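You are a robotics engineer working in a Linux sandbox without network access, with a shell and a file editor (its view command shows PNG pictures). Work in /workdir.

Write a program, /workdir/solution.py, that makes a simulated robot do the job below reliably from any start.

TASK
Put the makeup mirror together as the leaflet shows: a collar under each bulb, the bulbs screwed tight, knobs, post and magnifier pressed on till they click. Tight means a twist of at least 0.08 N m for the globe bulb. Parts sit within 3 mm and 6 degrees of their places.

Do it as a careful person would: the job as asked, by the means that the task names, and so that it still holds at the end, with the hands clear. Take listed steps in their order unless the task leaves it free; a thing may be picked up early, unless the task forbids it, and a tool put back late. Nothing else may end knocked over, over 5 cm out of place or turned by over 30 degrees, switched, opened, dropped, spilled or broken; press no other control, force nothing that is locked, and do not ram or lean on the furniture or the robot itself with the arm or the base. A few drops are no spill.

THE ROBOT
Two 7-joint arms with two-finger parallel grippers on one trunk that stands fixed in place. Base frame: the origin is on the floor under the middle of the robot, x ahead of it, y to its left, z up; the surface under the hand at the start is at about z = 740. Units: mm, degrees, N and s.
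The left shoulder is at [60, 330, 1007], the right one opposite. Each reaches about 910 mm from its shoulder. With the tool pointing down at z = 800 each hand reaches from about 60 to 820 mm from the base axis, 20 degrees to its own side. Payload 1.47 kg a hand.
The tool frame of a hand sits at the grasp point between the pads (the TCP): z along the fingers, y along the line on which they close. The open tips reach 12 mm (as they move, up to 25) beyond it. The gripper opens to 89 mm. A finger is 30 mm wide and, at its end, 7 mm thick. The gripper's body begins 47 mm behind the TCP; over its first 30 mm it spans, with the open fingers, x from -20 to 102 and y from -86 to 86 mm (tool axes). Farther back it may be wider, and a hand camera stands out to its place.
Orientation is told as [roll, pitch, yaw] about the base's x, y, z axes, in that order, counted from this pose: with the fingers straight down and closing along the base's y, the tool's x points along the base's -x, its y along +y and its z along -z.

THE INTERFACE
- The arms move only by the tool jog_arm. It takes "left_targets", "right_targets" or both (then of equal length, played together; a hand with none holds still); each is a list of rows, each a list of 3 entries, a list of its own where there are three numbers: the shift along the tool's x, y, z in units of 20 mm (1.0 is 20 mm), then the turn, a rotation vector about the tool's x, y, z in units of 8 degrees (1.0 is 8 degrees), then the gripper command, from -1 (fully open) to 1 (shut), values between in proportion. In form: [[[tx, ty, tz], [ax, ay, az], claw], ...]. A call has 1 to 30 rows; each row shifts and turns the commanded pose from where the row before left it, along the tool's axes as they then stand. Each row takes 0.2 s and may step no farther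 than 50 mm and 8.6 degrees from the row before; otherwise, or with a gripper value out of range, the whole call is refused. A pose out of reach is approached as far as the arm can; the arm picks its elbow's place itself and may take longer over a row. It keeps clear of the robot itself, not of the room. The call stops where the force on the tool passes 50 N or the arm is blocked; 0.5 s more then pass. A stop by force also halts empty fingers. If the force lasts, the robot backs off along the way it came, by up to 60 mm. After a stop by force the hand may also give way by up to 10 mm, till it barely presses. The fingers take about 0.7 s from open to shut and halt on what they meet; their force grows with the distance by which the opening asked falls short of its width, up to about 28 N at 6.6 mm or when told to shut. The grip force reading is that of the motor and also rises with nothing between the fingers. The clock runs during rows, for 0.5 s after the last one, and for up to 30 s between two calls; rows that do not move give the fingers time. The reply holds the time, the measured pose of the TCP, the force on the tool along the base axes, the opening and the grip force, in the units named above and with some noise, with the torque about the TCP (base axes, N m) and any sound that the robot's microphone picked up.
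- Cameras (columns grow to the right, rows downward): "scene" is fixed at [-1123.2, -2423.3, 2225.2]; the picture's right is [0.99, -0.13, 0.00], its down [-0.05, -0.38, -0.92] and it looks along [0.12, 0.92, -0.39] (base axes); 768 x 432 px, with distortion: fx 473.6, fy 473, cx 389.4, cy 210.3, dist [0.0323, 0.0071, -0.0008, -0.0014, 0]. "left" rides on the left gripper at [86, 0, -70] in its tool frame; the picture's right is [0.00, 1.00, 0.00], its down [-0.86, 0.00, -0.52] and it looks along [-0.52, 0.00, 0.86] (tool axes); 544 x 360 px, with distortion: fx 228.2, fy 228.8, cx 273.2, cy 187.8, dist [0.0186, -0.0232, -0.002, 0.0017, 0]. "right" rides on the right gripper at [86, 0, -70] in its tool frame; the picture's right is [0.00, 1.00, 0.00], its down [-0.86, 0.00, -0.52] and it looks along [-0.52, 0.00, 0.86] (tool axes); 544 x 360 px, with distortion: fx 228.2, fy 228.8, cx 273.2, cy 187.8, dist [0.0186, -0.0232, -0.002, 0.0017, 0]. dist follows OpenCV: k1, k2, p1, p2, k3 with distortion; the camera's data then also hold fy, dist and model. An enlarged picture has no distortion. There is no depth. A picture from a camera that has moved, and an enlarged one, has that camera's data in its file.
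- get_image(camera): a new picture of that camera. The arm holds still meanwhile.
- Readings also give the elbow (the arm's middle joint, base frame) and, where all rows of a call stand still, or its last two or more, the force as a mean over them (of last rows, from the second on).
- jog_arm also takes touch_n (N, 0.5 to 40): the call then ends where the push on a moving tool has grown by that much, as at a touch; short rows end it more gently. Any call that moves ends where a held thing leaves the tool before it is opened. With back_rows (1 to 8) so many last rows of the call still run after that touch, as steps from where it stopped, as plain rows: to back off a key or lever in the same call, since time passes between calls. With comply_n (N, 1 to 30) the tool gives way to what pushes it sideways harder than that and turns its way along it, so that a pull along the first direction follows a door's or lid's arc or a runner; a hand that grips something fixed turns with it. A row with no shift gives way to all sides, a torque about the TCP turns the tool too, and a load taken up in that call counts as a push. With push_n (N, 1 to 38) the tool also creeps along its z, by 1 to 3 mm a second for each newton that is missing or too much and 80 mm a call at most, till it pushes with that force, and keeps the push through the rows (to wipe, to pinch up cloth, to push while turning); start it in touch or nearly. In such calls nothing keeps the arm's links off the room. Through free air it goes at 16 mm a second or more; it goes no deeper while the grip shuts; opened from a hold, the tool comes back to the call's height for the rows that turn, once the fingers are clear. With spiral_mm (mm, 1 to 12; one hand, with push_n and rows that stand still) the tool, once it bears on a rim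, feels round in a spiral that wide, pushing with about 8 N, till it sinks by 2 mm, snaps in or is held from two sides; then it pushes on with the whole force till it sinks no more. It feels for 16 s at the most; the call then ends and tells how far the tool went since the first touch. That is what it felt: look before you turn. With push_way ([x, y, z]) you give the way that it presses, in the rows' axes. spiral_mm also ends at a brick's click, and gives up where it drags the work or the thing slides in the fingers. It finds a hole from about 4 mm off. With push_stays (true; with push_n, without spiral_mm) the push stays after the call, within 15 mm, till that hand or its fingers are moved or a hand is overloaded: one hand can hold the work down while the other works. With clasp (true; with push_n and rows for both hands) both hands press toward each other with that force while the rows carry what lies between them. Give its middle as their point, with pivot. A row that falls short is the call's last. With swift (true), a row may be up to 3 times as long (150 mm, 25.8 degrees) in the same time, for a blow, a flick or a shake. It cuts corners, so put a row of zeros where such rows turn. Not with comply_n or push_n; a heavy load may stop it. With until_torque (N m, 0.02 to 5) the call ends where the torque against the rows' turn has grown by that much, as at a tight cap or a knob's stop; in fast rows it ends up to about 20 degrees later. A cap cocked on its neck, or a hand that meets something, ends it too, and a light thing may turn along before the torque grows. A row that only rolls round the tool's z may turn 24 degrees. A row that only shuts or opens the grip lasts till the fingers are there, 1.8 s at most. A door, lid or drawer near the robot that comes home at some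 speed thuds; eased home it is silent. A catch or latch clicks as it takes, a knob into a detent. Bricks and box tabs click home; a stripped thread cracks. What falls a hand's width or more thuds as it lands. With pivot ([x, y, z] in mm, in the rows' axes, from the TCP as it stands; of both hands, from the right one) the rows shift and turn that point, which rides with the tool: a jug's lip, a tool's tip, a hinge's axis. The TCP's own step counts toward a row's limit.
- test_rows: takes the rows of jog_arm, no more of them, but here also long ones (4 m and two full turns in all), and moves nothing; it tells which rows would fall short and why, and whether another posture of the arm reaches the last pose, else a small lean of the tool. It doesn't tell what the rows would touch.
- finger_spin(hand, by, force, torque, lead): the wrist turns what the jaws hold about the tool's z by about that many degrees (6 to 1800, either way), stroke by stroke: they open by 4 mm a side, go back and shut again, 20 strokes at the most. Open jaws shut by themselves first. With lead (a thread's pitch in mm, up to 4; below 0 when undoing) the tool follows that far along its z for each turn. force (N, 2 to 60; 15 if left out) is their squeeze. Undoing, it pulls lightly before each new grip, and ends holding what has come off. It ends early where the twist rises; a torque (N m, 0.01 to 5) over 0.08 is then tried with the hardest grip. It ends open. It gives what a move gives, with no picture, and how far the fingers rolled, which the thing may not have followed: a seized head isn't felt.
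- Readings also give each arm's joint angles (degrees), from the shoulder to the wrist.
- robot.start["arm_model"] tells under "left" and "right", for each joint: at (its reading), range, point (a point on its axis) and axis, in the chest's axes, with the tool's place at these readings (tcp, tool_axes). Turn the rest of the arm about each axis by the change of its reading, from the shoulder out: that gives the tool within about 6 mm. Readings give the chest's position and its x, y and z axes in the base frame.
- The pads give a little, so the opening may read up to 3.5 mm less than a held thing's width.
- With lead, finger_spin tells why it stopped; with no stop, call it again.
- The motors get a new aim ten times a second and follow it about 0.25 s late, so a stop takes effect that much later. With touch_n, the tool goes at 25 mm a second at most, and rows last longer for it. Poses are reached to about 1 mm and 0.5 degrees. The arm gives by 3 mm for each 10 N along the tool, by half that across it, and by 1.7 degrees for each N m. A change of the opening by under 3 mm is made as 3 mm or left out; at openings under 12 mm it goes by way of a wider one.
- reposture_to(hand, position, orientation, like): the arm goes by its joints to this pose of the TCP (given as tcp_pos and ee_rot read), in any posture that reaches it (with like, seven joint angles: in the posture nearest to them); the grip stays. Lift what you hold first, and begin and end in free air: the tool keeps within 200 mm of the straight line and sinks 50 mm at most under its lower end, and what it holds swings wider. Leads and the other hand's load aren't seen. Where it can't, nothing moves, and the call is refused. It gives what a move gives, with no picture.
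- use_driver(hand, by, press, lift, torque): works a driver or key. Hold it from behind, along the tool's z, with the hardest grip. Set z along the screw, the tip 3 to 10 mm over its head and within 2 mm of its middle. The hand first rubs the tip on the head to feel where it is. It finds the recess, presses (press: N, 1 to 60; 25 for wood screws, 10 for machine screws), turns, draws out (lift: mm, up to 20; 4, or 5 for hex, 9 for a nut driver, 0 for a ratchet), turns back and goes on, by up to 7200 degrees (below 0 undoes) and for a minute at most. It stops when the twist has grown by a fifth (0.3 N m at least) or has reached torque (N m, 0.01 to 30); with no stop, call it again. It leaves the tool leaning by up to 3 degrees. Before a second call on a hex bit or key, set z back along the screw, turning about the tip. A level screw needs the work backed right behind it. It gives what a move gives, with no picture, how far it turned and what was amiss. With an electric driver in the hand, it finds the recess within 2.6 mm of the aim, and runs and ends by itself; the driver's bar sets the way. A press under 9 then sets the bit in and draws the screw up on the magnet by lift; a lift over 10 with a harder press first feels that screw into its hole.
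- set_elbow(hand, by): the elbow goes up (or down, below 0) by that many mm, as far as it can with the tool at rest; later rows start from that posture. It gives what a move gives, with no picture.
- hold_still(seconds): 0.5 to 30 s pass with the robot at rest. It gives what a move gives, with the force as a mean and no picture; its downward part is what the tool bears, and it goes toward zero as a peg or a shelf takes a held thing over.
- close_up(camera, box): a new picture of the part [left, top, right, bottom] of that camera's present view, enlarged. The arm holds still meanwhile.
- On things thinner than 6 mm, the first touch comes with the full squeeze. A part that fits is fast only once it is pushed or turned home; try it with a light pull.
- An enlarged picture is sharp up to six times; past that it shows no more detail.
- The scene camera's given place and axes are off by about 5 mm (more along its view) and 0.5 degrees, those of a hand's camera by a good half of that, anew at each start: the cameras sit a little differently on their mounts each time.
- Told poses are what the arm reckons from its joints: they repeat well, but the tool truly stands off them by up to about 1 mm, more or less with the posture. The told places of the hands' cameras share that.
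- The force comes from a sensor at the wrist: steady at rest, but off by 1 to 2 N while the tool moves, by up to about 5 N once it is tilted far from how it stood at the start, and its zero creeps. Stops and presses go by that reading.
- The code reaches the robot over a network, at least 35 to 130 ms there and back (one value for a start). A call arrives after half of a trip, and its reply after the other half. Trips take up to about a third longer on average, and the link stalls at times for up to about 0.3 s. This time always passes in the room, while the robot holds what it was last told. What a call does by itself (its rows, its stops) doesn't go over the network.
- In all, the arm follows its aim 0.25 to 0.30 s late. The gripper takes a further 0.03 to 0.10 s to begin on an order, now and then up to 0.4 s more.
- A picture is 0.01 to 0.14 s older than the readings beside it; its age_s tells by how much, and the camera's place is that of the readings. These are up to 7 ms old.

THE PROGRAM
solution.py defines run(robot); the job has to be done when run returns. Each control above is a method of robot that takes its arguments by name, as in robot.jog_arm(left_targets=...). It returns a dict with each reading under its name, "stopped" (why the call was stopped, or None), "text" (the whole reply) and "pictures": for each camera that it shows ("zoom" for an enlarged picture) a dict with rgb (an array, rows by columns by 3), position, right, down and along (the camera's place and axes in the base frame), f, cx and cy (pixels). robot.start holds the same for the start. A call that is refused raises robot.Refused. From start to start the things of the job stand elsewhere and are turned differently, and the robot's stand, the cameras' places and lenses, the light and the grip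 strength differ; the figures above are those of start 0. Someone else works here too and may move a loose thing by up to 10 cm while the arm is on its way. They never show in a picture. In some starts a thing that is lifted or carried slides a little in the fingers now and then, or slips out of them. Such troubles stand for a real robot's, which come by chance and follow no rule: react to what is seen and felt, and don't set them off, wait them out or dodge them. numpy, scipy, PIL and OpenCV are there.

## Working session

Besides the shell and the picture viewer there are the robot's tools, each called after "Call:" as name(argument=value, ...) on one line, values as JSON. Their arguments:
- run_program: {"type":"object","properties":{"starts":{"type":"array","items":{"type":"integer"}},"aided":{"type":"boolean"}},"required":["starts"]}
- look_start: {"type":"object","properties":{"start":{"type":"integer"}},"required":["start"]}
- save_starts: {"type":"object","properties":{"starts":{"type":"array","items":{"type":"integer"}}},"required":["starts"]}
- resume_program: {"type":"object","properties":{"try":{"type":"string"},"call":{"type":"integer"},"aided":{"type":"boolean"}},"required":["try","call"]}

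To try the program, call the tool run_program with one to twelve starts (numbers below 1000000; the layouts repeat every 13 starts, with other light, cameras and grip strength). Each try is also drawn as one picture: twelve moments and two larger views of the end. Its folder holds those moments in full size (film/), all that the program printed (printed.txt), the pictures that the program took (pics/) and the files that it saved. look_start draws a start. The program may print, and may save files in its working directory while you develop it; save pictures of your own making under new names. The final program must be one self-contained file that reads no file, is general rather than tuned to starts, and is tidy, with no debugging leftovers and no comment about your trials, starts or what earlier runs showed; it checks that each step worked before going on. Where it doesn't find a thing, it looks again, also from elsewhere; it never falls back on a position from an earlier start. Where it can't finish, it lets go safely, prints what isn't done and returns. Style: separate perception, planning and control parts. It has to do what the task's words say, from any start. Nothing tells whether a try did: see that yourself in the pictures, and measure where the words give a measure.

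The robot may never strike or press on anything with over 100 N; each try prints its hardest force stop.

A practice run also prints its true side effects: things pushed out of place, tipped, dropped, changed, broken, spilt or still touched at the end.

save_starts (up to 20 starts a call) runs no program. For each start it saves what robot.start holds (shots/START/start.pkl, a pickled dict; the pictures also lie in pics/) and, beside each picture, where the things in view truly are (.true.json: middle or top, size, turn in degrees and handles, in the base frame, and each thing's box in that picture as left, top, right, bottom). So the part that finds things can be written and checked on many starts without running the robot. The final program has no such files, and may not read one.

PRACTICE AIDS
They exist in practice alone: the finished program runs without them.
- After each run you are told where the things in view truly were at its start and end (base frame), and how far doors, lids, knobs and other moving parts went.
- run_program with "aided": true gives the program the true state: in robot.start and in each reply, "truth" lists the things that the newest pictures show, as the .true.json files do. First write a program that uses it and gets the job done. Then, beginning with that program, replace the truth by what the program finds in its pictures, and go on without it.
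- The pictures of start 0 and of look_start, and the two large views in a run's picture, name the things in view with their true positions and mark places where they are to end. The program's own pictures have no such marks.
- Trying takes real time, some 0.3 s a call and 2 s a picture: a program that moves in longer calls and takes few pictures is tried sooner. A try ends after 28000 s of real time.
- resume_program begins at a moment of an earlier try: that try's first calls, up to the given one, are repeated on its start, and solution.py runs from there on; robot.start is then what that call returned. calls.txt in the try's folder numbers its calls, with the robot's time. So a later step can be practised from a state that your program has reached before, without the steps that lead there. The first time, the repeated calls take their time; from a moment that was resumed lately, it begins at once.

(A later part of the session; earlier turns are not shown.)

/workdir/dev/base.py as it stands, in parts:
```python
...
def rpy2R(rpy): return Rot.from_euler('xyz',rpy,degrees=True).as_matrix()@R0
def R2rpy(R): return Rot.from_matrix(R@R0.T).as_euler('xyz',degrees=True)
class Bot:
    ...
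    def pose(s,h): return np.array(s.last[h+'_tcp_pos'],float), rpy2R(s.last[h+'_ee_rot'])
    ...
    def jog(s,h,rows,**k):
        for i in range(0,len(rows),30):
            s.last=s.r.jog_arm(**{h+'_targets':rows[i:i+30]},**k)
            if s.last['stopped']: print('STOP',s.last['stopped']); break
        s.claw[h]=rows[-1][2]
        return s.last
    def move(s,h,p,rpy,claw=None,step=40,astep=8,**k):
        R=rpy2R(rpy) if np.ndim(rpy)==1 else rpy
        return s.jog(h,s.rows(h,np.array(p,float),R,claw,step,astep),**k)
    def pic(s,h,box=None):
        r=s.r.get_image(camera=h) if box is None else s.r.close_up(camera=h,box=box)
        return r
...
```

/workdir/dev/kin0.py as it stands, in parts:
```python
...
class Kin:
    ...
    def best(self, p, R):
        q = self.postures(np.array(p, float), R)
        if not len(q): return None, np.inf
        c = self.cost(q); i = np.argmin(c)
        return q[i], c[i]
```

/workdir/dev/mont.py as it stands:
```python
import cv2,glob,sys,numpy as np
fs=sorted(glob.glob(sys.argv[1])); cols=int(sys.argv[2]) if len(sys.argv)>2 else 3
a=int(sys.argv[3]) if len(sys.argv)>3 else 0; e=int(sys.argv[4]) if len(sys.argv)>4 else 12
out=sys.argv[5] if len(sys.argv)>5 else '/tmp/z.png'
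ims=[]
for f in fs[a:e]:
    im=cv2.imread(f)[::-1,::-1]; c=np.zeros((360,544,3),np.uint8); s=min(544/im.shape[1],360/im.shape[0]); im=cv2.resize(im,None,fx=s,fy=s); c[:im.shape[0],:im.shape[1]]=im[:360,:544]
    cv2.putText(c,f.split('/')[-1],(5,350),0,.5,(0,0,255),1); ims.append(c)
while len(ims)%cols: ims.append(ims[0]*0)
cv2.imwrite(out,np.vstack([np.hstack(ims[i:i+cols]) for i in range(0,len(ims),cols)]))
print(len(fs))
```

```bash
cd /workdir; python3 - <<'E'
import pickle,numpy as np
for s in [13,14,15,16,17,18,19,20,21,22,23,25]:
    d=pickle.load(open(f'runs/007_start{s}/data.pkl','rb'))
    seen={}
    for t in d['truth']+[t for v in d['views'] for t in v['truth']]:
        k=(t['name'],tuple(np.round(np.array(t['centre'])/8)))
        if not any(k2[0]==t['name'] and np.linalg.norm(np.array(v['centre'])-t['centre'])<6 for k2,v in seen.items()): seen[k]=t
    out={}
    for t in seen.values(): out.setdefault(t['name'],[]).append(t)
    print('L',s%13,' | '.join(n.split()[-1]+' '+' '.join('(%d,%d,%d%s)'%(*t['centre'],(' y%d'%t['yaw'] if n=='makeup mirror' or t['tilt']>10 else '')+(' t%d'%t['tilt'] if t['tilt'] else '')) for t in v) for n,v in out.items()))
E
```

```text
L 0 mirror (681,-81,769 y-98) | collar (635,-285,755) (609,-453,755) (702,-295,755) (678,-418,755) (769,-304,755) (773,-389,755) | bulb (651,310,769 y122 t90) (726,160,784) (800,149,784) (511,225,757 y180 t70) (596,314,769 y-47 t90) (868,221,769 y144 t90) | knob (506,-400,757) (742,-479,757) | post (563,-277,770) | magnifier (497,-325,759)
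L 1 mirror (537,32,768 y166 t1) | collar (593,-172,755) (591,-229,755) (683,-198,755) (686,-266,755) (751,-195,755) (768,-237,755) | bulb (445,248,760 y1 t90) (626,254,784) (701,256,784) (363,358,760 y-82 t90) (551,448,757 y138 t70) (648,375,769 y-55 t90) | knob (536,-346,757) (715,-453,748) | post (543,-205,770) | magnifier (401,-315,750)
L 2 mirror (658,0,769 y-87) | collar (626,-213,755) (714,-464,746) (710,-169,755) (836,-434,746) (788,-202,755) (792,-269,755) | bulb (489,202,769 y79 t90) (508,383,769 y146 t90) (767,396,769 y132 t90) (446,118,757 y-123 t70) (519,313,769 y9 t90) (589,388,769 y28 t90) | knob (636,-467,748) (720,-330,757) | post (581,-215,770)
L 3 mirror (613,-63,769 y-90) | collar (594,-237,755) (599,-324,755) (664,-271,755) (746,-392,755) (732,-271,755) (670,-355,755) | bulb (473,303,769 y33 t90) (615,351,760 y10 t90) (757,280,766 y41 t70) (338,112,757 y-13 t70) (622,257,784) (690,315,769 y49 t90) | knob (492,-447,757) (715,-502,748) | post (524,-273,770) | magnifier (462,-291,759) | board (618,-63,754)
L 4 mirror (668,-15,769 y-95) | collar (632,-220,755) (599,-337,755) (692,-194,755) (671,-402,755) (750,-248,755) (751,-398,755) | bulb (567,253,769 y-90 t90) (606,367,769 y-157 t90) (776,221,784) (500,190,760 y-109 t90) (708,303,784) (766,368,769 y53 t90) | knob (532,-458,748) (723,-326,757) | post (584,-246,758 y-50 t90)
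L 5 mirror (584,-46,768 y-9 t1) | collar (605,-255,755) (532,-402,755) (654,-233,755) (702,-304,755) (740,-264,755) (760,-333,755) | bulb (586,200,784) (535,336,769 y10 t90) (803,255,766 y-36 t70) (510,212,769 y68 t90) (625,338,769 y-42 t90) (753,388,757 y101 t70) | knob (457,-390,757) (720,-402,757) | post (533,-252,770)
L 6 mirror (688,-35,769 y-92) | collar (657,-237,755) (622,-416,755) (731,-244,755) (734,-485,746) (772,-247,755) (737,-376,755) | bulb (540,299,769 y86 t90) (827,331,769 y-72 t90) (864,291,769 y7 t90) (451,222,760 y-10 t90) (746,395,757 y134 t70) (590,367,761 y14 t95) | knob (596,-360,757) (795,-462,748) | post (591,-241,770)
L 7 mirror (566,106,768 y-6 t1) | collar (623,-185,755) (637,-226,755) (691,-189,755) (710,-258,755) (735,-191,755) (772,-335,755) | bulb (602,270,784) (619,402,769 y-5 t90) (843,353,766 y22 t70) (493,423,757 y12 t70) (737,420,760 y135 t90) (694,401,769 y-140 t90) | knob (482,-322,757) (687,-443,748) | post (551,-182,770) | magnifier (529,-219,761 t5)
L 8 mirror (646,-90,769 y-93) | collar (608,-267,755) (585,-382,755) (685,-301,755) (674,-522,746) (753,-305,755) (681,-344,755) | bulb (467,28,760 y-71 t90) (669,154,784) (791,164,771 y-21 t99) (542,290,769 y131 t90) (795,252,769 y-153 t90) (704,292,769 y161 t90) | knob (618,-523,748) (718,-405,757) | post (545,-295,770)
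L 9 mirror (648,-112,769 y-96) | collar (609,-317,755) (630,-387,755) (678,-328,755) (662,-557,746) (744,-332,755) (744,-431,755) | bulb (412,90,760 y14 t90) (828,199,769 y31 t90) (803,62,769 y-64 t90) (471,6,760 y19 t90) (766,251,769 y-42 t90) (715,287,760 y7 t90) | knob (578,-470,757) (691,-410,757) | post (533,-271,758 y-3 t90) | magnifier (470,-385,759)
L 10 mirror (671,115,769 y-84) | collar (677,-93,755) (625,-328,746) (725,-94,755) (801,-176,755) (792,-74,755) (765,-249,755) | bulb (487,446,769 y-23 t90) (779,393,768 y-111 t86) (616,590,757 y-5 t70) (463,295,760 y30 t90) (628,494,769 y-16 t90) (564,553,757 y89 t70) | knob (682,-266,757) (853,-132,757) | post (605,-103,770)
L 12 mirror (564,-179,768 y171 t1) | collar (597,-406,755) (585,-473,755) (649,-379,755) (682,-667,746) (731,-429,755) (734,-586,755) | bulb (550,144,769 y-24 t90) (831,-16,769 y-83 t90) (775,23,784) (621,176,769 y-122 t90) (835,113,766 y112 t70) (744,159,769 y20 t90) | knob (561,-511,757) (752,-495,757) | post (525,-395,770) | magnifier (456,-482,759)
```

```bash
cd /workdir; ls runs/004_start0/pics | head -40; python3 dev/mont.py 'runs/004_start0/pics/*zoom.png' 3 0 9 /tmp/z.png
```

```text
000_left.json
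000_left.png
000_right.json
000_right.png
000_scene.json
000_scene.png
004_zoom.json
004_zoom.png
009_zoom.json
009_zoom.png
014_zoom.json
014_zoom.png
018_zoom.json
018_zoom.png
023_zoom.json
023_zoom.png
028_zoom.json
028_zoom.png
032_zoom.json
032_zoom.png
037_zoom.json
037_zoom.png
041_zoom.json
041_zoom.png
046_zoom.json
046_zoom.png
051_zoom.json
051_zoom.png
055_zoom.json
055_zoom.png
061_zoom.json
061_zoom.png
066_zoom.json
066_zoom.png
071_zoom.json
071_zoom.png
076_zoom.json
076_zoom.png
080_zoom.json
080_zoom.png
17
```

View /tmp/z.png

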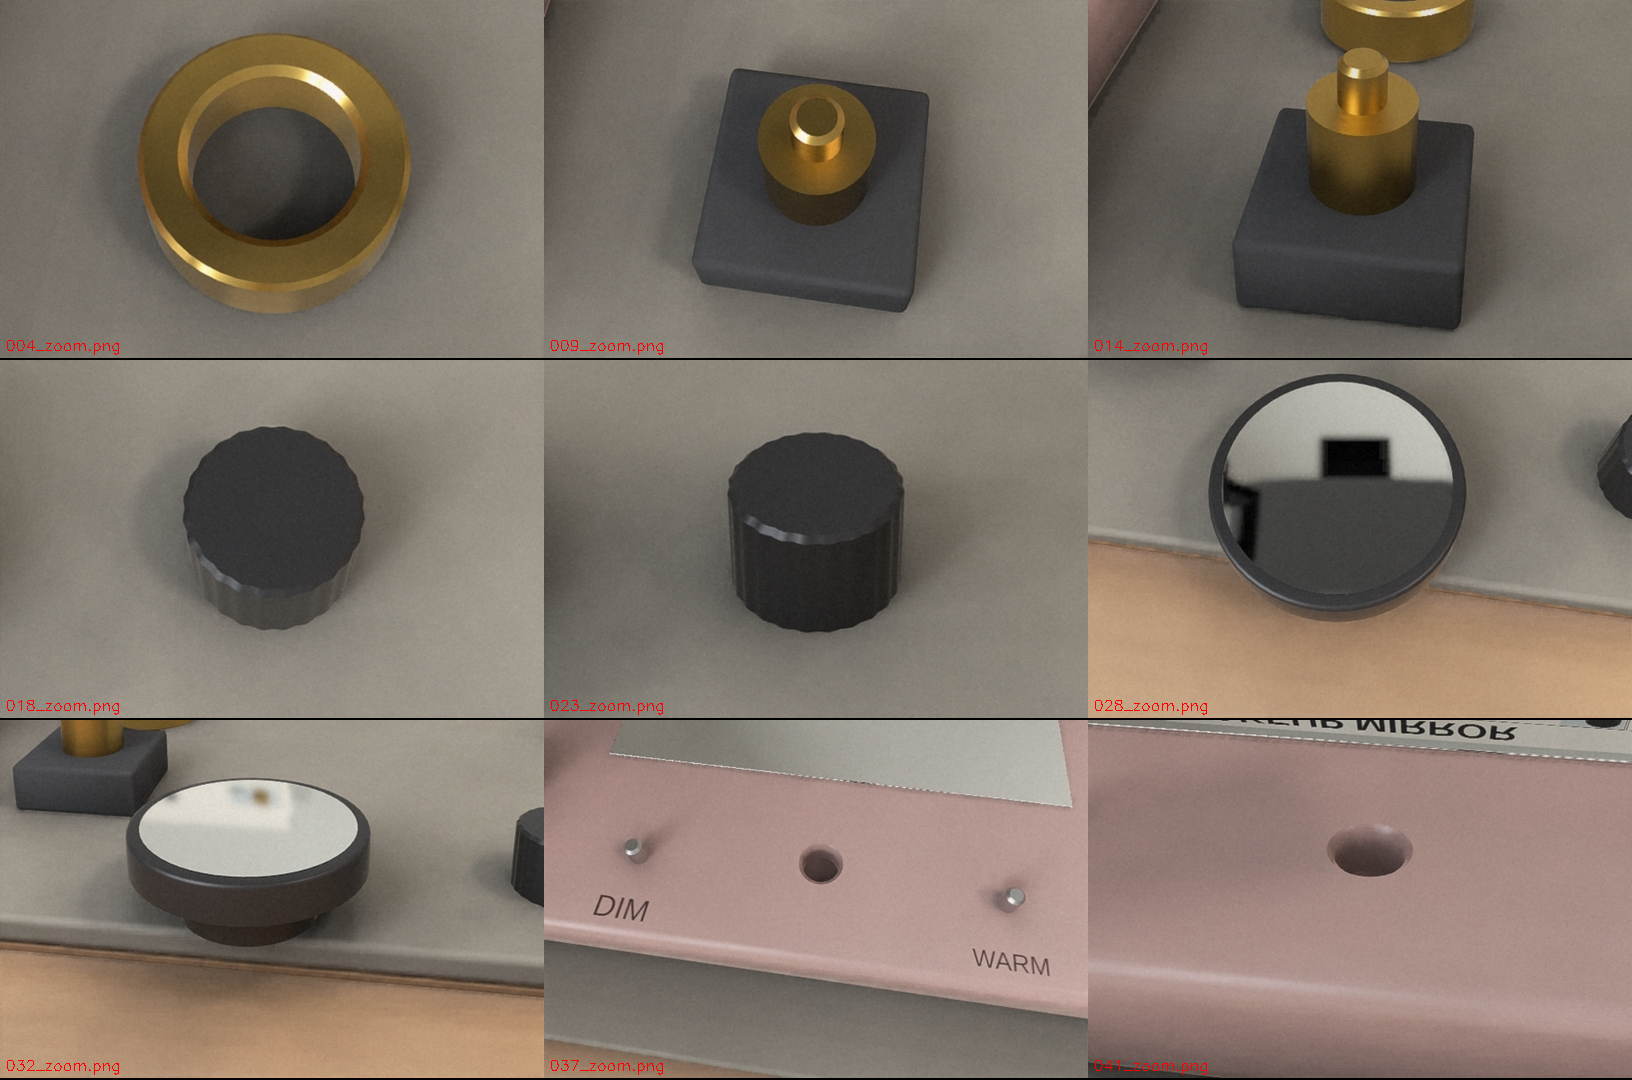

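```bash
cd /workdir; cat > /tmp/a.py <<'E'
LOG=open('log.txt','w')
def L(*a): print(*a,file=LOG,flush=True)
def br(r,h): return f"t={r['time']} p={r[h+'_tcp_pos']} r={r[h+'_ee_rot']} F={r[h+'_contact_force']} T={r[h+'_ft_torque']} w={r[h+'_gripper_width']} | "+' | '.join(l for l in r['text'].split('\n') if not l.startswith(('time','left_','right_','chest','truth')))[:260]
def go(b,h,p,rpy):
    R=rpy2R(rpy) if np.ndim(rpy)==1 else rpy
    q,c=Kin(pickle.load(open('/workdir/shots/0/start.pkl','rb')),h).best(p,R)
    b.last=b.r.reposture_to(hand=h,position=[float(x) for x in p],orientation=R2rpy(R).tolist(),like=q.tolist())
def claw(w): return float(np.clip(1-w/44.5,-1,1))
def grip(b,h,c): b.jog(h,[[[0,0,0],[0,0,0],c]]); L('grip',br(b.last,h))
def fine(b,h,p,rpy):
    b.move(h,p,rpy,step=20)
    for i in range(3):
        if np.linalg.norm(b.pose(h)[0]-p)<0.3: break
        b.move(h,p,rpy)
    L('at',np.round(p,1),br(b.last,h))
def down(b,h,d,touch,step=2):
    n=math.ceil(d/step); b.jog(h,[[[0,0,d/n/20],[0,0,0],b.claw[h]]]*n,touch_n=touch); L('down',d,touch,br(b.last,h))
def truth(b,h,name=None):
    r=b.pic(h)
    L('truth',[(t['name'].split()[-1],t['centre'],t['yaw'],t['tilt']) for t in r['truth'] if name is None or name in t['name'] or 'mirror' in t['name']])
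def pick(b,h,xy,z,w,tip,rpy):
    go(b,h,[*xy,z+90],rpy); grip(b,h,claw(w+16)); fine(b,h,np.array([*xy,z+tip]),rpy); grip(b,h,1); b.move(h,[*xy,z+100],rpy)
def run(robot):
    b=Bot(robot); h='right'
    go(b,'left',[300,240,1000],[0,0,180])
    M=np.array([613.,-63]); loc=lambda x,y: M+[y,-x]
    rpy=[0,0,180]
    for xy,s,off in (((594,-237),(121,-82),0),((599,-324),(121,0),1.5),((664,-271),(121,82),3)):
        L('--- collar',off)
        pick(b,h,xy,749,36,26.5,rpy)
        t=loc(*s)+[off,0]
        go(b,h,[*t,850],rpy); fine(b,h,np.array([*t,789+26.5+4]),rpy)
        b.r.close_up(camera=h,box=[200,180,345,290])
        down(b,h,22,3); down(b,h,max(1,b.pose(h)[0][2]-799),8)
        b.r.close_up(camera=h,box=[200,180,345,290])
        grip(b,h,claw(52)); b.move(h,[*t,860],rpy); truth(b,h,'collar')
    for xy,z,s,off in (((492,-447),749,(62,-102),0),((715,-502),740,(-62,-102),1.5)):
        L('--- knob',off)
        pick(b,h,xy,z,24,28,rpy)
        t=loc(*s)+[off,0]
        go(b,h,[*t,850],rpy); fine(b,h,np.array([*t,786+28+4]),rpy)
        b.r.close_up(camera=h,box=[200,180,345,290])
        down(b,h,22,3); 
        for f in (5,5,5,5,5): down(b,h,4,f,1)
        b.r.close_up(camera=h,box=[200,180,345,290])
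        grip(b,h,claw(40)); b.move(h,[*t,860],rpy); truth(b,h,'knob')
    L('--- post')
    pick(b,h,(524,-273),764,18,26,rpy)
    t=loc(0,-97)
    go(b,h,[*t,860],rpy); fine(b,h,np.array([*t,774+11+26+4]),rpy)
    b.r.close_up(camera=h,box=[200,180,345,290])
    down(b,h,22,3); 
    for f in (5,5,5,5,5): down(b,h,4,f,1)
    b.r.close_up(camera=h,box=[200,180,345,290])
    grip(b,h,claw(40)); b.move(h,[*t,870],rpy); truth(b,h,'post')
    L('--- magn')
    pick(b,h,(462,-291),749,50,30,rpy)
    go(b,h,[*t,880],rpy); fine(b,h,np.array([*t,800+30+4]),rpy)
    b.r.close_up(camera=h,box=[170,170,375,300])
    down(b,h,22,3); 
    for f in (5,5,5,5,5): down(b,h,4,f,1)
    b.r.close_up(camera=h,box=[170,170,375,300])
    grip(b,h,claw(70)); b.move(h,[*t,890],rpy); truth(b,h,'magn')
E
cat dev/base.py dev/kin0.py /tmp/a.py > solution.py; cp /tmp/a.py dev/exp1.py
```

```text
(no output)
```

Call:
run_program(starts=[3], aided=true)

```text
start 3: the program ran to its end; ended at 176 s after 157 calls; force stops 1, the hardest at 50 N; side effects: none; picture: runs/008_start3/film.png
truly, at the start (base frame, mm): makeup mirror middle [613.0, -63.0, 769.0], turned -90.0 degrees; bulb collar middle [594.0, -237.0, 755.0], turned -174.0 degrees; bulb collar middle [599.0, -324.0, 755.0], turned 84.0 degrees; bulb collar middle [664.0, -271.0, 755.0], turned -90.0 degrees; bulb collar middle [746.0, -392.0, 755.0], turned 59.0 degrees; bulb collar middle [732.0, -271.0, 755.0], turned -90.0 degrees; bulb collar middle [670.0, -355.0, 755.0], turned -90.0 degrees; globe bulb middle [473.0, 303.0, 769.0], turned 33.0 degrees; globe bulb middle [615.0, 351.0, 760.0], turned 10.0 degrees; globe bulb middle [757.0, 280.0, 766.0], turned 41.0 degrees; globe bulb middle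 [338.0, 112.0, 757.0], turned -13.0 degrees; globe bulb middle [622.0, 257.0, 784.0], turned -90.0 degrees; globe bulb middle [690.0, 315.0, 769.0], turned 49.0 degrees; control knob middle [492.0, -447.0, 757.0], turned 166.0 degrees; control knob middle [715.0, -502.0, 748.0], turned -60.0 degrees; magnifier post middle [524.0, -273.0, 770.0], turned -90.0 degrees
truly, at the end (base frame, mm): makeup mirror middle [612.0, -56.0, 769.0], turned -91.0 degrees; bulb collar middle [594.0, -228.0, 755.0], turned -164.0 degrees; bulb collar middle [617.0, -187.0, 790.0], turned 75.0 degrees; bulb collar middle [701.0, -187.0, 790.0], turned -97.0 degrees; bulb collar middle [746.0, -392.0, 755.0], turned 59.0 degrees; bulb collar middle [732.0, -271.0, 755.0], turned -90.0 degrees; bulb collar middle [670.0, -355.0, 755.0], turned -90.0 degrees; globe bulb middle [473.0, 303.0, 769.0], turned 33.0 degrees; globe bulb middle [615.0, 351.0, 760.0], turned 10.0 degrees; globe bulb middle [757.0, 280.0, 766.0], turned 41.0 degrees; globe bulb middle [338.0, 112.0, 757.0], turned -13.0 degrees; globe bulb middle [622.0, 257.0, 784.0], turned -90.0 degrees; globe bulb middle [690.0, 315.0, 769.0], turned 49.0 degrees; control knob middle [513.0, -127.0, 788.0], turned 167.0 degrees; control knob middle [516.0, -3.0, 788.0], turned -66.0 degrees; magnifier post middle [405.0, -66.0, 770.0], turned -78.0 degrees
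stopped in row 4 (right hand): the force on the tool changed by as much as was asked; the commanded pose now lies on the row's line, as far along as the tool got
STOP stopped in row 4 (right hand): the force on the tool changed by as much as was asked; the commanded pose now lies on the row's line, as far along as the tool got
STOP stopped in row 4 (right hand): the force on the tool changed by as much as was asked; the commanded pose now lies on the row's line, as far along as the tool got
STOP stopped in row 4 (right hand): the force on the tool changed by as much as was asked; the commanded pose now lies on the row's line, as far along as the tool got
STOP stopped in row 4 (right hand): the force on the tool changed by as much as was asked; the commanded pose now lies on the row's line, as far along as the tool got
STOP stopped in row 4 (right hand): the force on the tool changed by as much as was asked; the commanded pose now lies on the row's line, as far along as the tool got
STOP stopped in row 4 (right hand): the force on the tool changed by as much as was asked; the commanded pose now lies on the row's line, as far along as the tool got
STOP stopped in row 4 (right hand): the force on the tool changed by as much as was asked; the commanded pose now lies on the row's line, as far along as the tool got
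STOP stopped in row 4 (right hand): the force on the tool changed by as much as was asked; the commanded pose now lies on the row's line, as far along as the tool got
STOP stopped in row 4 (right hand): the force on the tool changed by as much as was asked; the commanded pose now lies on the row's line, as far along as the tool got
STOP stopped in row 3 (right hand): the force on the tool changed by as much as was asked; the commanded pose now lies on the row's line, as far along as the tool got
STOP stopped in row 4 (right hand): the force on the tool changed by as much as was asked; the commanded pose now lies on the row's line, as far along as the tool got
STOP stopped in row 4 (right hand): the force on the tool changed by as much as was asked; the commanded pose now lies on the row's line, as far along as the tool got
STOP stopped in row 4 (right hand): the force on the tool changed by as much as was asked; the commanded pose now lies on the row's line, as far along as the tool got
STOP stopped in row 4 (right hand): the force on the tool changed by as much as was asked; the commanded pose now lies on the row's line, as far along as the tool got
```

```bash
cd /workdir; sed -i "s/print('STOP',s.last\['stopped'\]); //" dev/base.py; cut -c1-210 runs/008_start3/log.txt | sed 's/stopped in row/STOP/; s/(right hand): the force on the tool changed.*//' | grep -v '^grip' ; python3 dev/mont.py 'runs/008_start3/pics/*zoom.png' 4 0 16 /tmp/z.png
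```

```text
--- collar 0
at [ 594.  -237.   775.5] t=13.3 p=[594.9, -234.1, 775.8] r=[-0.3, 0.3, -179.5] F=[-0.5, -6.1, 1.3] T=[0.06, -0.05, 0.02] w=53.6 | right joints allow a turn about the tool's z of: [200.0, -220.0] | stops so far
at [ 531.  -184.   819.5] t=20.4 p=[531.4, -183.7, 819.1] r=[-0.5, 0.1, -180.0] F=[-0.2, 0.0, -0.2] T=[0.0, -0.02, 0.0] w=0.0 | right joints allow a turn about the tool's z of: [200.0, -200.0] | stops so far: 1
down 22 3 t=22.1 p=[531.4, -184.7, 813.3] r=[-0.5, 0.1, -180.0] F=[-0.6, 0.0, 0.4] T=[0.01, -0.07, 0.0] w=0.0 | right joints allow a turn about the tool's z of: [200.0, -230.0] | stops so far: 1, the hardest at
down 14.299999999999955 8 t=23.5 p=[531.4, -184.7, 813.3] r=[-0.5, 0.1, -180.0] F=[-0.5, -0.1, -0.1] T=[0.02, -0.07, 0.01] w=0.0 | right joints allow a turn about the tool's z of: [200.0, -230.0] | stops so far
truth [('mirror', [611.0, -56.0, 769.0], -91.0, 0), ('collar', [594.0, -228.0, 755.0], -164.0, 0), ('collar', [599.0, -324.0, 755.0], 84.0, 0), ('collar', [664.0, -271.0, 755.0], -90.0, 0), ('collar', [746.0, -
--- collar 1.5
at [ 599.  -324.   775.5] t=33.5 p=[599.3, -324.1, 775.0] r=[0.0, -0.4, 180.0] F=[-0.5, -0.1, 0.4] T=[0.03, -0.08, 0.01] w=52.0 | right joints allow a turn about the tool's z of: [210.0, -210.0] | stops so far:
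at [ 614.5 -184.   819.5] t=40.5 p=[615.4, -184.7, 820.0] r=[0.0, 0.0, 180.0] F=[-0.1, 0.0, 0.0] T=[0.0, -0.02, 0.01] w=35.6 | right joints allow a turn about the tool's z of: [190.0, -220.0] | stops so far: 1,
down 22 3 t=42.1 p=[615.1, -184.5, 815.0] r=[0.0, 0.0, 180.0] F=[-0.3, 0.1, 0.6] T=[-0.02, -0.03, 0.01] w=35.6 | right joints allow a turn about the tool's z of: [190.0, -220.0] | stops so far: 1, the hardest a
down 16.0 8 t=43.5 p=[616.1, -184.4, 814.9] r=[0.0, 0.0, 180.0] F=[-0.3, 0.0, 0.5] T=[0.01, -0.06, 0.01] w=35.6 | right joints allow a turn about the tool's z of: [190.0, -220.0] | stops so far: 1, the hardest 
truth [('mirror', [611.0, -56.0, 769.0], -91.0, 0), ('collar', [594.0, -228.0, 755.0], -164.0, 0), ('collar', [617.0, -187.0, 790.0], 75.0, 33), ('collar', [664.0, -271.0, 755.0], -90.0, 0), ('collar', [746.0, 
--- collar 3
at [ 664.  -271.   775.5] t=51.8 p=[663.8, -271.2, 775.0] r=[0.0, 0.0, 179.9] F=[-0.4, -0.2, -0.1] T=[0.03, -0.06, 0.01] w=51.6 | right joints allow a turn about the tool's z of: [200.0, -210.0] | stops so far:
at [ 698.  -184.   819.5] t=59.8 p=[697.8, -184.4, 819.7] r=[0.0, 0.0, -179.6] F=[-0.2, -0.4, 0.1] T=[0.06, -0.03, 0.01] w=36.0 | right joints allow a turn about the tool's z of: [180.0, -210.0] | stops so far:
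down 22 3 t=61.5 p=[698.1, -184.6, 815.1] r=[0.0, 0.0, -179.6] F=[-0.1, -0.4, 0.1] T=[0.05, -0.03, 0.01] w=36.0 | right joints allow a turn about the tool's z of: [180.0, -210.0] | stops so far: 1, the hardest 
down 16.100000000000023 8 t=63.3 p=[698.8, -184.5, 815.1] r=[0.0, 0.0, -179.6] F=[-0.2, -0.1, -0.2] T=[0.01, -0.03, 0.02] w=36.0 | right joints allow a turn about the tool's z of: [180.0, -210.0] | stops so far
truth [('mirror', [612.0, -56.0, 769.0], -91.0, 0), ('collar', [594.0, -228.0, 755.0], -164.0, 0), ('collar', [617.0, -187.0, 790.0], 75.0, 33), ('collar', [701.0, -187.0, 790.0], -97.0, 33), ('collar', [746.0,
--- knob 0
at [ 492 -447  777] t=72.7 p=[492.7, -447.7, 778.0] r=[-0.1, -0.1, 179.7] F=[0.0, -0.2, -0.1] T=[0.03, 0.0, 0.01] w=40.0 | right joints allow a turn about the tool's z of: [230.0, -200.0] | stops so far: 1, the
at [ 511. -125.  818.] t=81.5 p=[510.6, -124.9, 818.1] r=[0.2, 0.1, -179.8] F=[-0.5, 0.1, 0.0] T=[-0.01, -0.08, 0.01] w=23.6 | right joints allow a turn about the tool's z of: [160.0, -240.0] | stops so far: 1,
down 22 3 t=83.2 p=[510.7, -124.8, 812.7] r=[0.2, 0.1, -179.9] F=[-0.2, -0.2, 0.2] T=[0.01, -0.05, 0.02] w=23.6 | right joints allow a turn about the tool's z of: [160.0, -240.0] | stops so far: 1, the hardest 
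down 4 5 t=84.6 p=[510.8, -124.8, 812.7] r=[0.2, 0.1, -179.8] F=[-0.3, -0.1, 0.1] T=[-0.01, -0.07, 0.02] w=23.6 | right joints allow a turn about the tool's z of: [160.0, -240.0] | stops so far: 1, the hardest 
down 4 5 t=86.1 p=[510.8, -124.8, 812.7] r=[0.2, 0.1, -179.8] F=[-0.4, -0.2, 0.2] T=[0.0, -0.07, 0.02] w=23.6 | right joints allow a turn about the tool's z of: [160.0, -240.0] | stops so far: 1, the hardest at
down 4 5 t=87.6 p=[510.9, -124.8, 812.7] r=[0.2, 0.1, -179.8] F=[-0.2, -0.2, 0.3] T=[0.01, -0.03, 0.02] w=23.6 | right joints allow a turn about the tool's z of: [160.0, -240.0] | stops so far: 1, the hardest a
down 4 5 t=89.1 p=[510.7, -124.8, 812.7] r=[0.2, 0.1, -179.8] F=[-0.5, 0.0, -0.3] T=[0.0, -0.08, 0.01] w=23.6 | right joints allow a turn about the tool's z of: [160.0, -240.0] | stops so far: 1, the hardest at
down 4 5 t=90.6 p=[510.7, -124.8, 812.7] r=[0.2, 0.1, -179.8] F=[-0.6, -0.2, 0.0] T=[0.0, -0.08, 0.02] w=23.6 | right joints allow a turn about the tool's z of: [160.0, -240.0] | stops so far: 1, the hardest at
truth [('mirror', [612.0, -56.0, 769.0], -91.0, 0), ('knob', [513.0, -128.0, 788.0], 170.0, 29), ('knob', [715.0, -502.0, 748.0], -60.0, 0)]
--- knob 1.5
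at [ 715 -502  768] t=101.1 p=[714.6, -501.5, 766.5] r=[-0.3, -0.6, 179.7] F=[-1.9, -0.2, 1.9] T=[0.05, -0.39, 0.01] w=39.6 | right joints allow a turn about the tool's z of: [210.0, -180.0] | stops so far: 1, 
at [512.5  -1.  818. ] t=110.3 p=[511.3, -1.6, 818.4] r=[-0.2, 0.1, 180.0] F=[0.1, 0.3, -0.6] T=[-0.04, 0.01, 0.01] w=24.0 | right joints allow a turn about the tool's z of: [170.0, -250.0] | stops so far: 1, t
down 22 3 t=112.2 p=[511.5, -0.9, 810.9] r=[-0.1, 0.1, 180.0] F=[-0.3, 0.1, 0.1] T=[-0.02, -0.05, 0.02] w=24.0 | right joints allow a turn about the tool's z of: [170.0, -250.0] | stops so far: 1, the hardest a
down 4 5 t=113.7 p=[511.7, -0.6, 810.9] r=[-0.1, 0.1, 180.0] F=[-0.1, -0.3, 0.2] T=[0.01, -0.01, 0.03] w=24.0 | right joints allow a turn about the tool's z of: [170.0, -250.0] | stops so far: 1, the hardest at
down 4 5 t=115.2 p=[511.7, -0.6, 810.9] r=[-0.1, 0.1, 180.0] F=[-0.3, -0.3, 0.2] T=[0.03, -0.04, 0.02] w=24.0 | right joints allow a turn about the tool's z of: [170.0, -250.0] | stops so far: 1, the hardest at
down 4 5 t=116.7 p=[511.8, -0.6, 810.9] r=[-0.1, 0.1, 180.0] F=[-0.3, -0.1, 0.3] T=[0.01, -0.06, 0.01] w=24.0 | right joints allow a turn about the tool's z of: [170.0, -250.0] | stops so far: 1, the hardest at
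down 4 5 t=118.2 p=[511.8, -0.7, 810.9] r=[-0.1, 0.1, 180.0] F=[-0.3, 0.0, 0.5] T=[0.0, -0.05, 0.01] w=24.0 | right joints allow a turn about the tool's z of: [170.0, -250.0] | stops so far: 1, the hardest at 5
down 4 5 t=119.7 p=[512.0, -0.5, 810.9] r=[-0.1, 0.1, 180.0] F=[-0.6, 0.0, 0.6] T=[-0.02, -0.08, 0.01] w=24.0 | right joints allow a turn about the tool's z of: [170.0, -250.0] | stops so far: 1, the hardest at
truth [('mirror', [612.0, -56.0, 769.0], -91.0, 0), ('knob', [513.0, -128.0, 788.0], 169.0, 29), ('knob', [516.0, -4.0, 788.0], -64.0, 29)]
--- post
at [ 524 -273  790] t=130.1 p=[524.1, -273.1, 790.1] r=[0.0, 0.0, -180.0] F=[-0.2, 0.0, 0.1] T=[0.0, -0.03, 0.01] w=34.0 | right joints allow a turn about the tool's z of: [210.0, -220.0] | stops so far: 1, the
at [516. -63. 815.] t=137.6 p=[516.6, -62.0, 815.2] r=[0.0, 0.0, -180.0] F=[0.0, -0.3, 0.0] T=[0.04, -0.01, 0.02] w=18.0 | right joints allow a turn about the tool's z of: [180.0, -240.0] | stops so far: 1, the
down 22 3 t=139.0 p=[516.9, -62.3, 812.7] r=[0.0, 0.0, -180.0] F=[0.2, 0.1, 0.4] T=[0.0, 0.02, 0.01] w=18.0 | right joints allow a turn about the tool's z of: [180.0, -240.0] | stops so far: 1, the hardest at 5
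down 4 5 t=140.5 p=[516.9, -62.4, 812.6] r=[0.0, 0.0, -180.0] F=[-0.2, -0.1, 0.6] T=[0.0, 0.0, 0.02] w=18.0 | right joints allow a turn about the tool's z of: [180.0, -240.0] | stops so far: 1, the hardest at 5
down 4 5 t=142.0 p=[517.0, -62.3, 812.6] r=[0.0, 0.0, -180.0] F=[-0.2, -0.1, 0.7] T=[-0.01, 0.01, 0.01] w=18.0 | right joints allow a turn about the tool's z of: [180.0, -240.0] | stops so far: 1, the hardest a
down 4 5 t=143.5 p=[516.9, -62.4, 812.6] r=[0.0, 0.0, -180.0] F=[0.1, 0.0, 0.3] T=[0.0, 0.01, 0.01] w=18.0 | right joints allow a turn about the tool's z of: [180.0, -240.0] | stops so far: 1, the hardest at 50
down 4 5 t=145.0 p=[517.0, -62.3, 812.6] r=[0.0, 0.0, -180.0] F=[0.1, -0.2, 0.5] T=[0.02, 0.03, 0.02] w=18.0 | right joints allow a turn about the tool's z of: [180.0, -240.0] | stops so far: 1, the hardest at 
down 4 5 t=146.7 p=[516.9, -62.4, 812.7] r=[-0.2, 0.2, -180.0] F=[-0.2, 0.0, 0.6] T=[-0.02, -0.01, 0.02] w=18.0 | right joints allow a turn about the tool's z of: [180.0, -240.0] | stops so far: 1, the hardest 
truth [('mirror', [612.0, -56.0, 769.0], -91.0, 0), ('post', [518.0, -63.0, 792.0], -88.0, 0)]
--- magn
at [ 462 -291  779] t=156.6 p=[462.5, -291.3, 778.9] r=[-0.2, 0.3, -180.0] F=[-0.1, -0.2, 0.1] T=[0.03, -0.02, 0.01] w=65.6 | right joints allow a turn about the tool's z of: [160.0, -230.0] | stops so far: 1, 
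at [516. -63. 834.] t=165.3 p=[516.9, -61.1, 838.3] r=[-0.4, 0.5, -179.9] F=[-0.3, 0.8, 25.3] T=[0.08, -0.14, 0.03] w=53.2 | right joints allow a turn about the tool's z of: [180.0, -240.0] | stops so far: 1, t
down 22 3 t=166.7 p=[512.4, -63.3, 827.4] r=[0.1, -0.6, -180.0] F=[-0.4, -0.1, -0.3] T=[0.01, -0.06, 0.01] w=52.8 | right joints allow a turn about the tool's z of: [180.0, -240.0] | heard: snap | stops so far:
down 4 5 t=168.1 p=[512.9, -63.1, 826.3] r=[0.2, -0.6, -180.0] F=[-1.9, -0.7, 3.6] T=[-0.06, -0.04, 0.0] w=52.8 | right joints allow a turn about the tool's z of: [180.0, -240.0] | stops so far: 1, the hardest 
down 4 5 t=169.5 p=[513.0, -63.2, 826.3] r=[0.2, -0.6, -180.0] F=[-0.5, -0.1, 0.5] T=[-0.03, -0.03, 0.01] w=52.8 | right joints allow a turn about the tool's z of: [180.0, -240.0] | stops so far: 1, the hardest
down 4 5 t=171.0 p=[513.0, -63.2, 826.3] r=[0.1, -0.6, -180.0] F=[-0.4, 0.2, 0.5] T=[-0.06, -0.03, 0.01] w=52.8 | right joints allow a turn about the tool's z of: [180.0, -240.0] | stops so far: 1, the hardest 
down 4 5 t=172.5 p=[513.0, -63.3, 826.3] r=[0.1, -0.6, -180.0] F=[-0.4, 0.2, 0.2] T=[-0.04, -0.03, 0.01] w=52.8 | right joints allow a turn about the tool's z of: [180.0, -240.0] | stops so far: 1, the hardest 
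down 4 5 t=174.0 p=[513.0, -63.3, 826.3] r=[0.1, -0.6, -180.0] F=[-0.3, 0.2, 0.3] T=[-0.04, -0.02, 0.01] w=52.8 | right joints allow a turn about the tool's z of: [180.0, -240.0] | stops so far: 1, the hardest 
truth [('mirror', [612.0, -56.0, 769.0], -91.0, 0), ('post', [405.0, -66.0, 770.0], -78.0, 180)]
14
```

View /tmp/z.png

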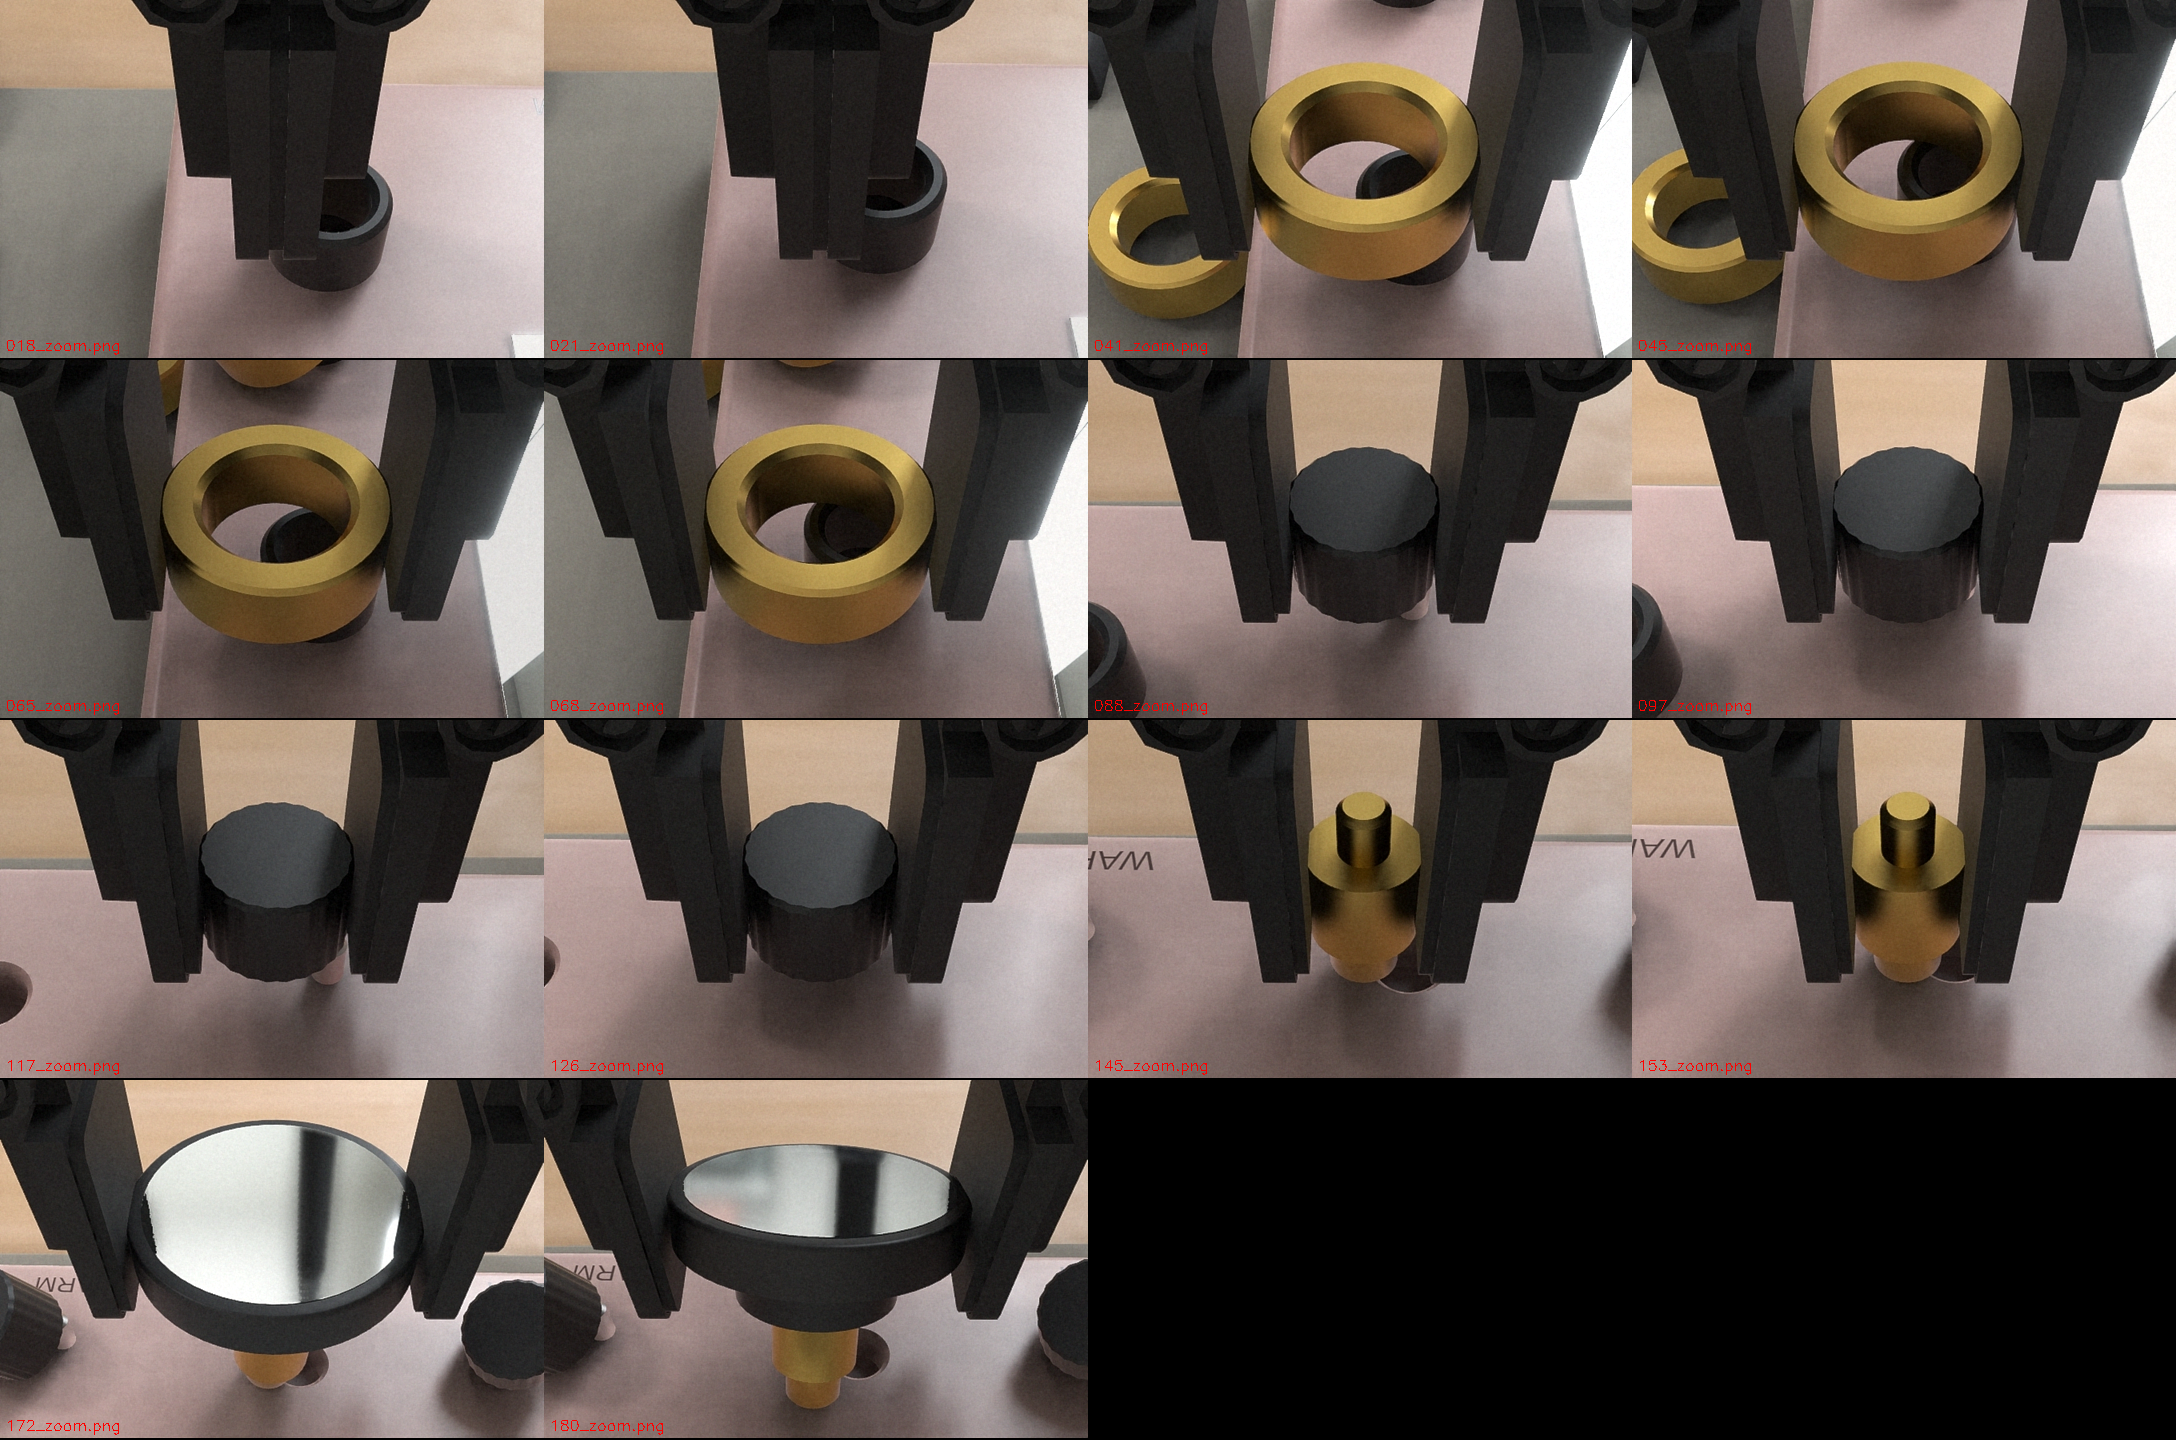

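```bash
cd /workdir; python3 - <<'E'
s=open('/tmp/a.py').read()
s=s[:s.index('def run')]
s=s.replace("""if not l.startswith(('time','left_','right_','chest','truth')))[:260]""","""if not l.startswith(('time','left_','right_','chest','truth','right joints','left joints','stops so')))[:200].replace('the force on the tool changed by as much as was asked; the commanded pose now lies on the row\\'s line, as far along as the tool got','touch')""")
s+='''
def push(b,h,f,n=6,**k):
    b.jog(h,[[[0,0,0],[0,0,0],b.claw[h]]]*n,push_n=f,**k); L('push',f,br(b.last,h))
def run(robot):
    b=Bot(robot); h='right'
    go(b,'left',[300,240,1000],[0,0,180])
    M=np.array([613.,-63]); loc=lambda x,y: M+[y,-x]
    rpy=[0,0,180]
    for xy,s,off in (((670,-355),(121,-82),(0,0)),((599,-324),(121,0),(1.5,0)),((664,-271),(121,82),(3,0)),((732,-271),(-121,-82),(0,2))):
        L('--- collar',off)
        pick(b,h,xy,749,36,26.5,rpy)
        t=loc(*s)+off
        go(b,h,[*t,850],rpy); fine(b,h,np.array([*t,789+26.5+4]),rpy)
        b.r.close_up(camera=h,box=[200,180,345,290])
        down(b,h,22,3); push(b,h,6)
        b.r.close_up(camera=h,box=[200,180,345,290])
        grip(b,h,claw(52)); b.move(h,[*t,860],rpy); truth(b,h,'collar')
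    for xy,z,s,off in (((492,-447),749,(62,-102),0),((715,-502),740,(-62,-102),1.5)):
        L('--- knob',off)
        pick(b,h,xy,z,24,28,rpy)
        t=loc(*s)+[off,0]
        go(b,h,[*t,850],rpy); fine(b,h,np.array([*t,786+28+4]),rpy)
        down(b,h,22,3); 
        for f in (4,8,12,16,22,30): push(b,h,f)
        b.r.close_up(camera=h,box=[200,180,345,290])
        grip(b,h,claw(40)); b.move(h,[*t,860],rpy); truth(b,h,'knob')
    L('--- post')
    pick(b,h,(524,-273),764,18,26,rpy)
    t=loc(0,-97)
    go(b,h,[*t,860],rpy); fine(b,h,np.array([*t,774+11+26+4]),rpy)
    down(b,h,22,3); 
    for f in (4,8,12,16,22,30): push(b,h,f)
    b.r.close_up(camera=h,box=[200,180,345,290])
    grip(b,h,claw(40)); b.move(h,[*t,870],rpy); truth(b,h,'post')
    L('--- magn')
    pick(b,h,(462,-291),749,50,30,rpy)
    go(b,h,[*t,880],rpy); fine(b,h,np.array([*t,804+30+4]),rpy)
    down(b,h,22,3); 
    for f in (4,8,12,16,22,30): push(b,h,f)
    b.r.close_up(camera=h,box=[170,170,375,300])
    grip(b,h,claw(70)); b.move(h,[*t,890],rpy); truth(b,h,'magn')
    b.r.close_up(camera=h,box=[170,100,375,300])
'''
open('/tmp/a.py','w').write(s)
E
cat dev/base.py dev/kin0.py /tmp/a.py > solution.py; cp /tmp/a.py dev/exp1.py
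```

```text
(no output)
```

Call:
run_program(starts=[3], aided=true)

```text
start 3: the program ran to its end; ended at 214 s after 171 calls; force stops 0; side effects: none; picture: runs/009_start3/film.png
truly, at the start (base frame, mm): makeup mirror middle [613.0, -63.0, 769.0], turned -90.0 degrees; bulb collar middle [594.0, -237.0, 755.0], turned -174.0 degrees; bulb collar middle [599.0, -324.0, 755.0], turned 84.0 degrees; bulb collar middle [664.0, -271.0, 755.0], turned -90.0 degrees; bulb collar middle [746.0, -392.0, 755.0], turned 59.0 degrees; bulb collar middle [732.0, -271.0, 755.0], turned -90.0 degrees; bulb collar middle [670.0, -355.0, 755.0], turned -90.0 degrees; globe bulb middle [473.0, 303.0, 769.0], turned 33.0 degrees; globe bulb middle [615.0, 351.0, 760.0], turned 10.0 degrees; globe bulb middle [757.0, 280.0, 766.0], turned 41.0 degrees; globe bulb middle [338.0, 112.0, 757.0], turned -13.0 degrees; globe bulb middle [622.0, 257.0, 784.0], turned -90.0 degrees; globe bulb middle [690.0, 315.0, 769.0], turned 49.0 degrees; control knob middle [492.0, -447.0, 757.0], turned 166.0 degrees; control knob middle [715.0, -502.0, 748.0], turned -60.0 degrees; magnifier post middle [524.0, -273.0, 770.0], turned -90.0 degrees
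truly, at the end (base frame, mm): makeup mirror middle [613.0, -63.0, 769.0], turned -90.0 degrees; bulb collar middle [594.0, -237.0, 755.0], turned -174.0 degrees; bulb collar middle [617.0, -185.0, 789.0], turned 78.0 degrees; bulb collar middle [701.0, -184.0, 790.0], turned -92.0 degrees; bulb collar middle [746.0, -392.0, 755.0], turned 59.0 degrees; bulb collar middle [531.0, 57.0, 781.0], turned -93.0 degrees; bulb collar middle [532.0, -184.0, 781.0], turned -90.0 degrees; globe bulb middle [473.0, 303.0, 769.0], turned 33.0 degrees; globe bulb middle [615.0, 351.0, 760.0], turned 10.0 degrees; globe bulb middle [757.0, 280.0, 766.0], turned 41.0 degrees; globe bulb middle [338.0, 112.0, 757.0], turned -13.0 degrees; globe bulb middle [622.0, 257.0, 784.0], turned -90.0 degrees; globe bulb middle [689.0, 315.0, 769.0], turned 49.0 degrees; control knob middle [512.0, -125.0, 784.0], turned 165.0 degrees; control knob middle [511.0, -1.0, 784.0], turned -55.0 degrees; magnifier post middle [517.0, -63.0, 782.0], turned -90.0 degrees
```

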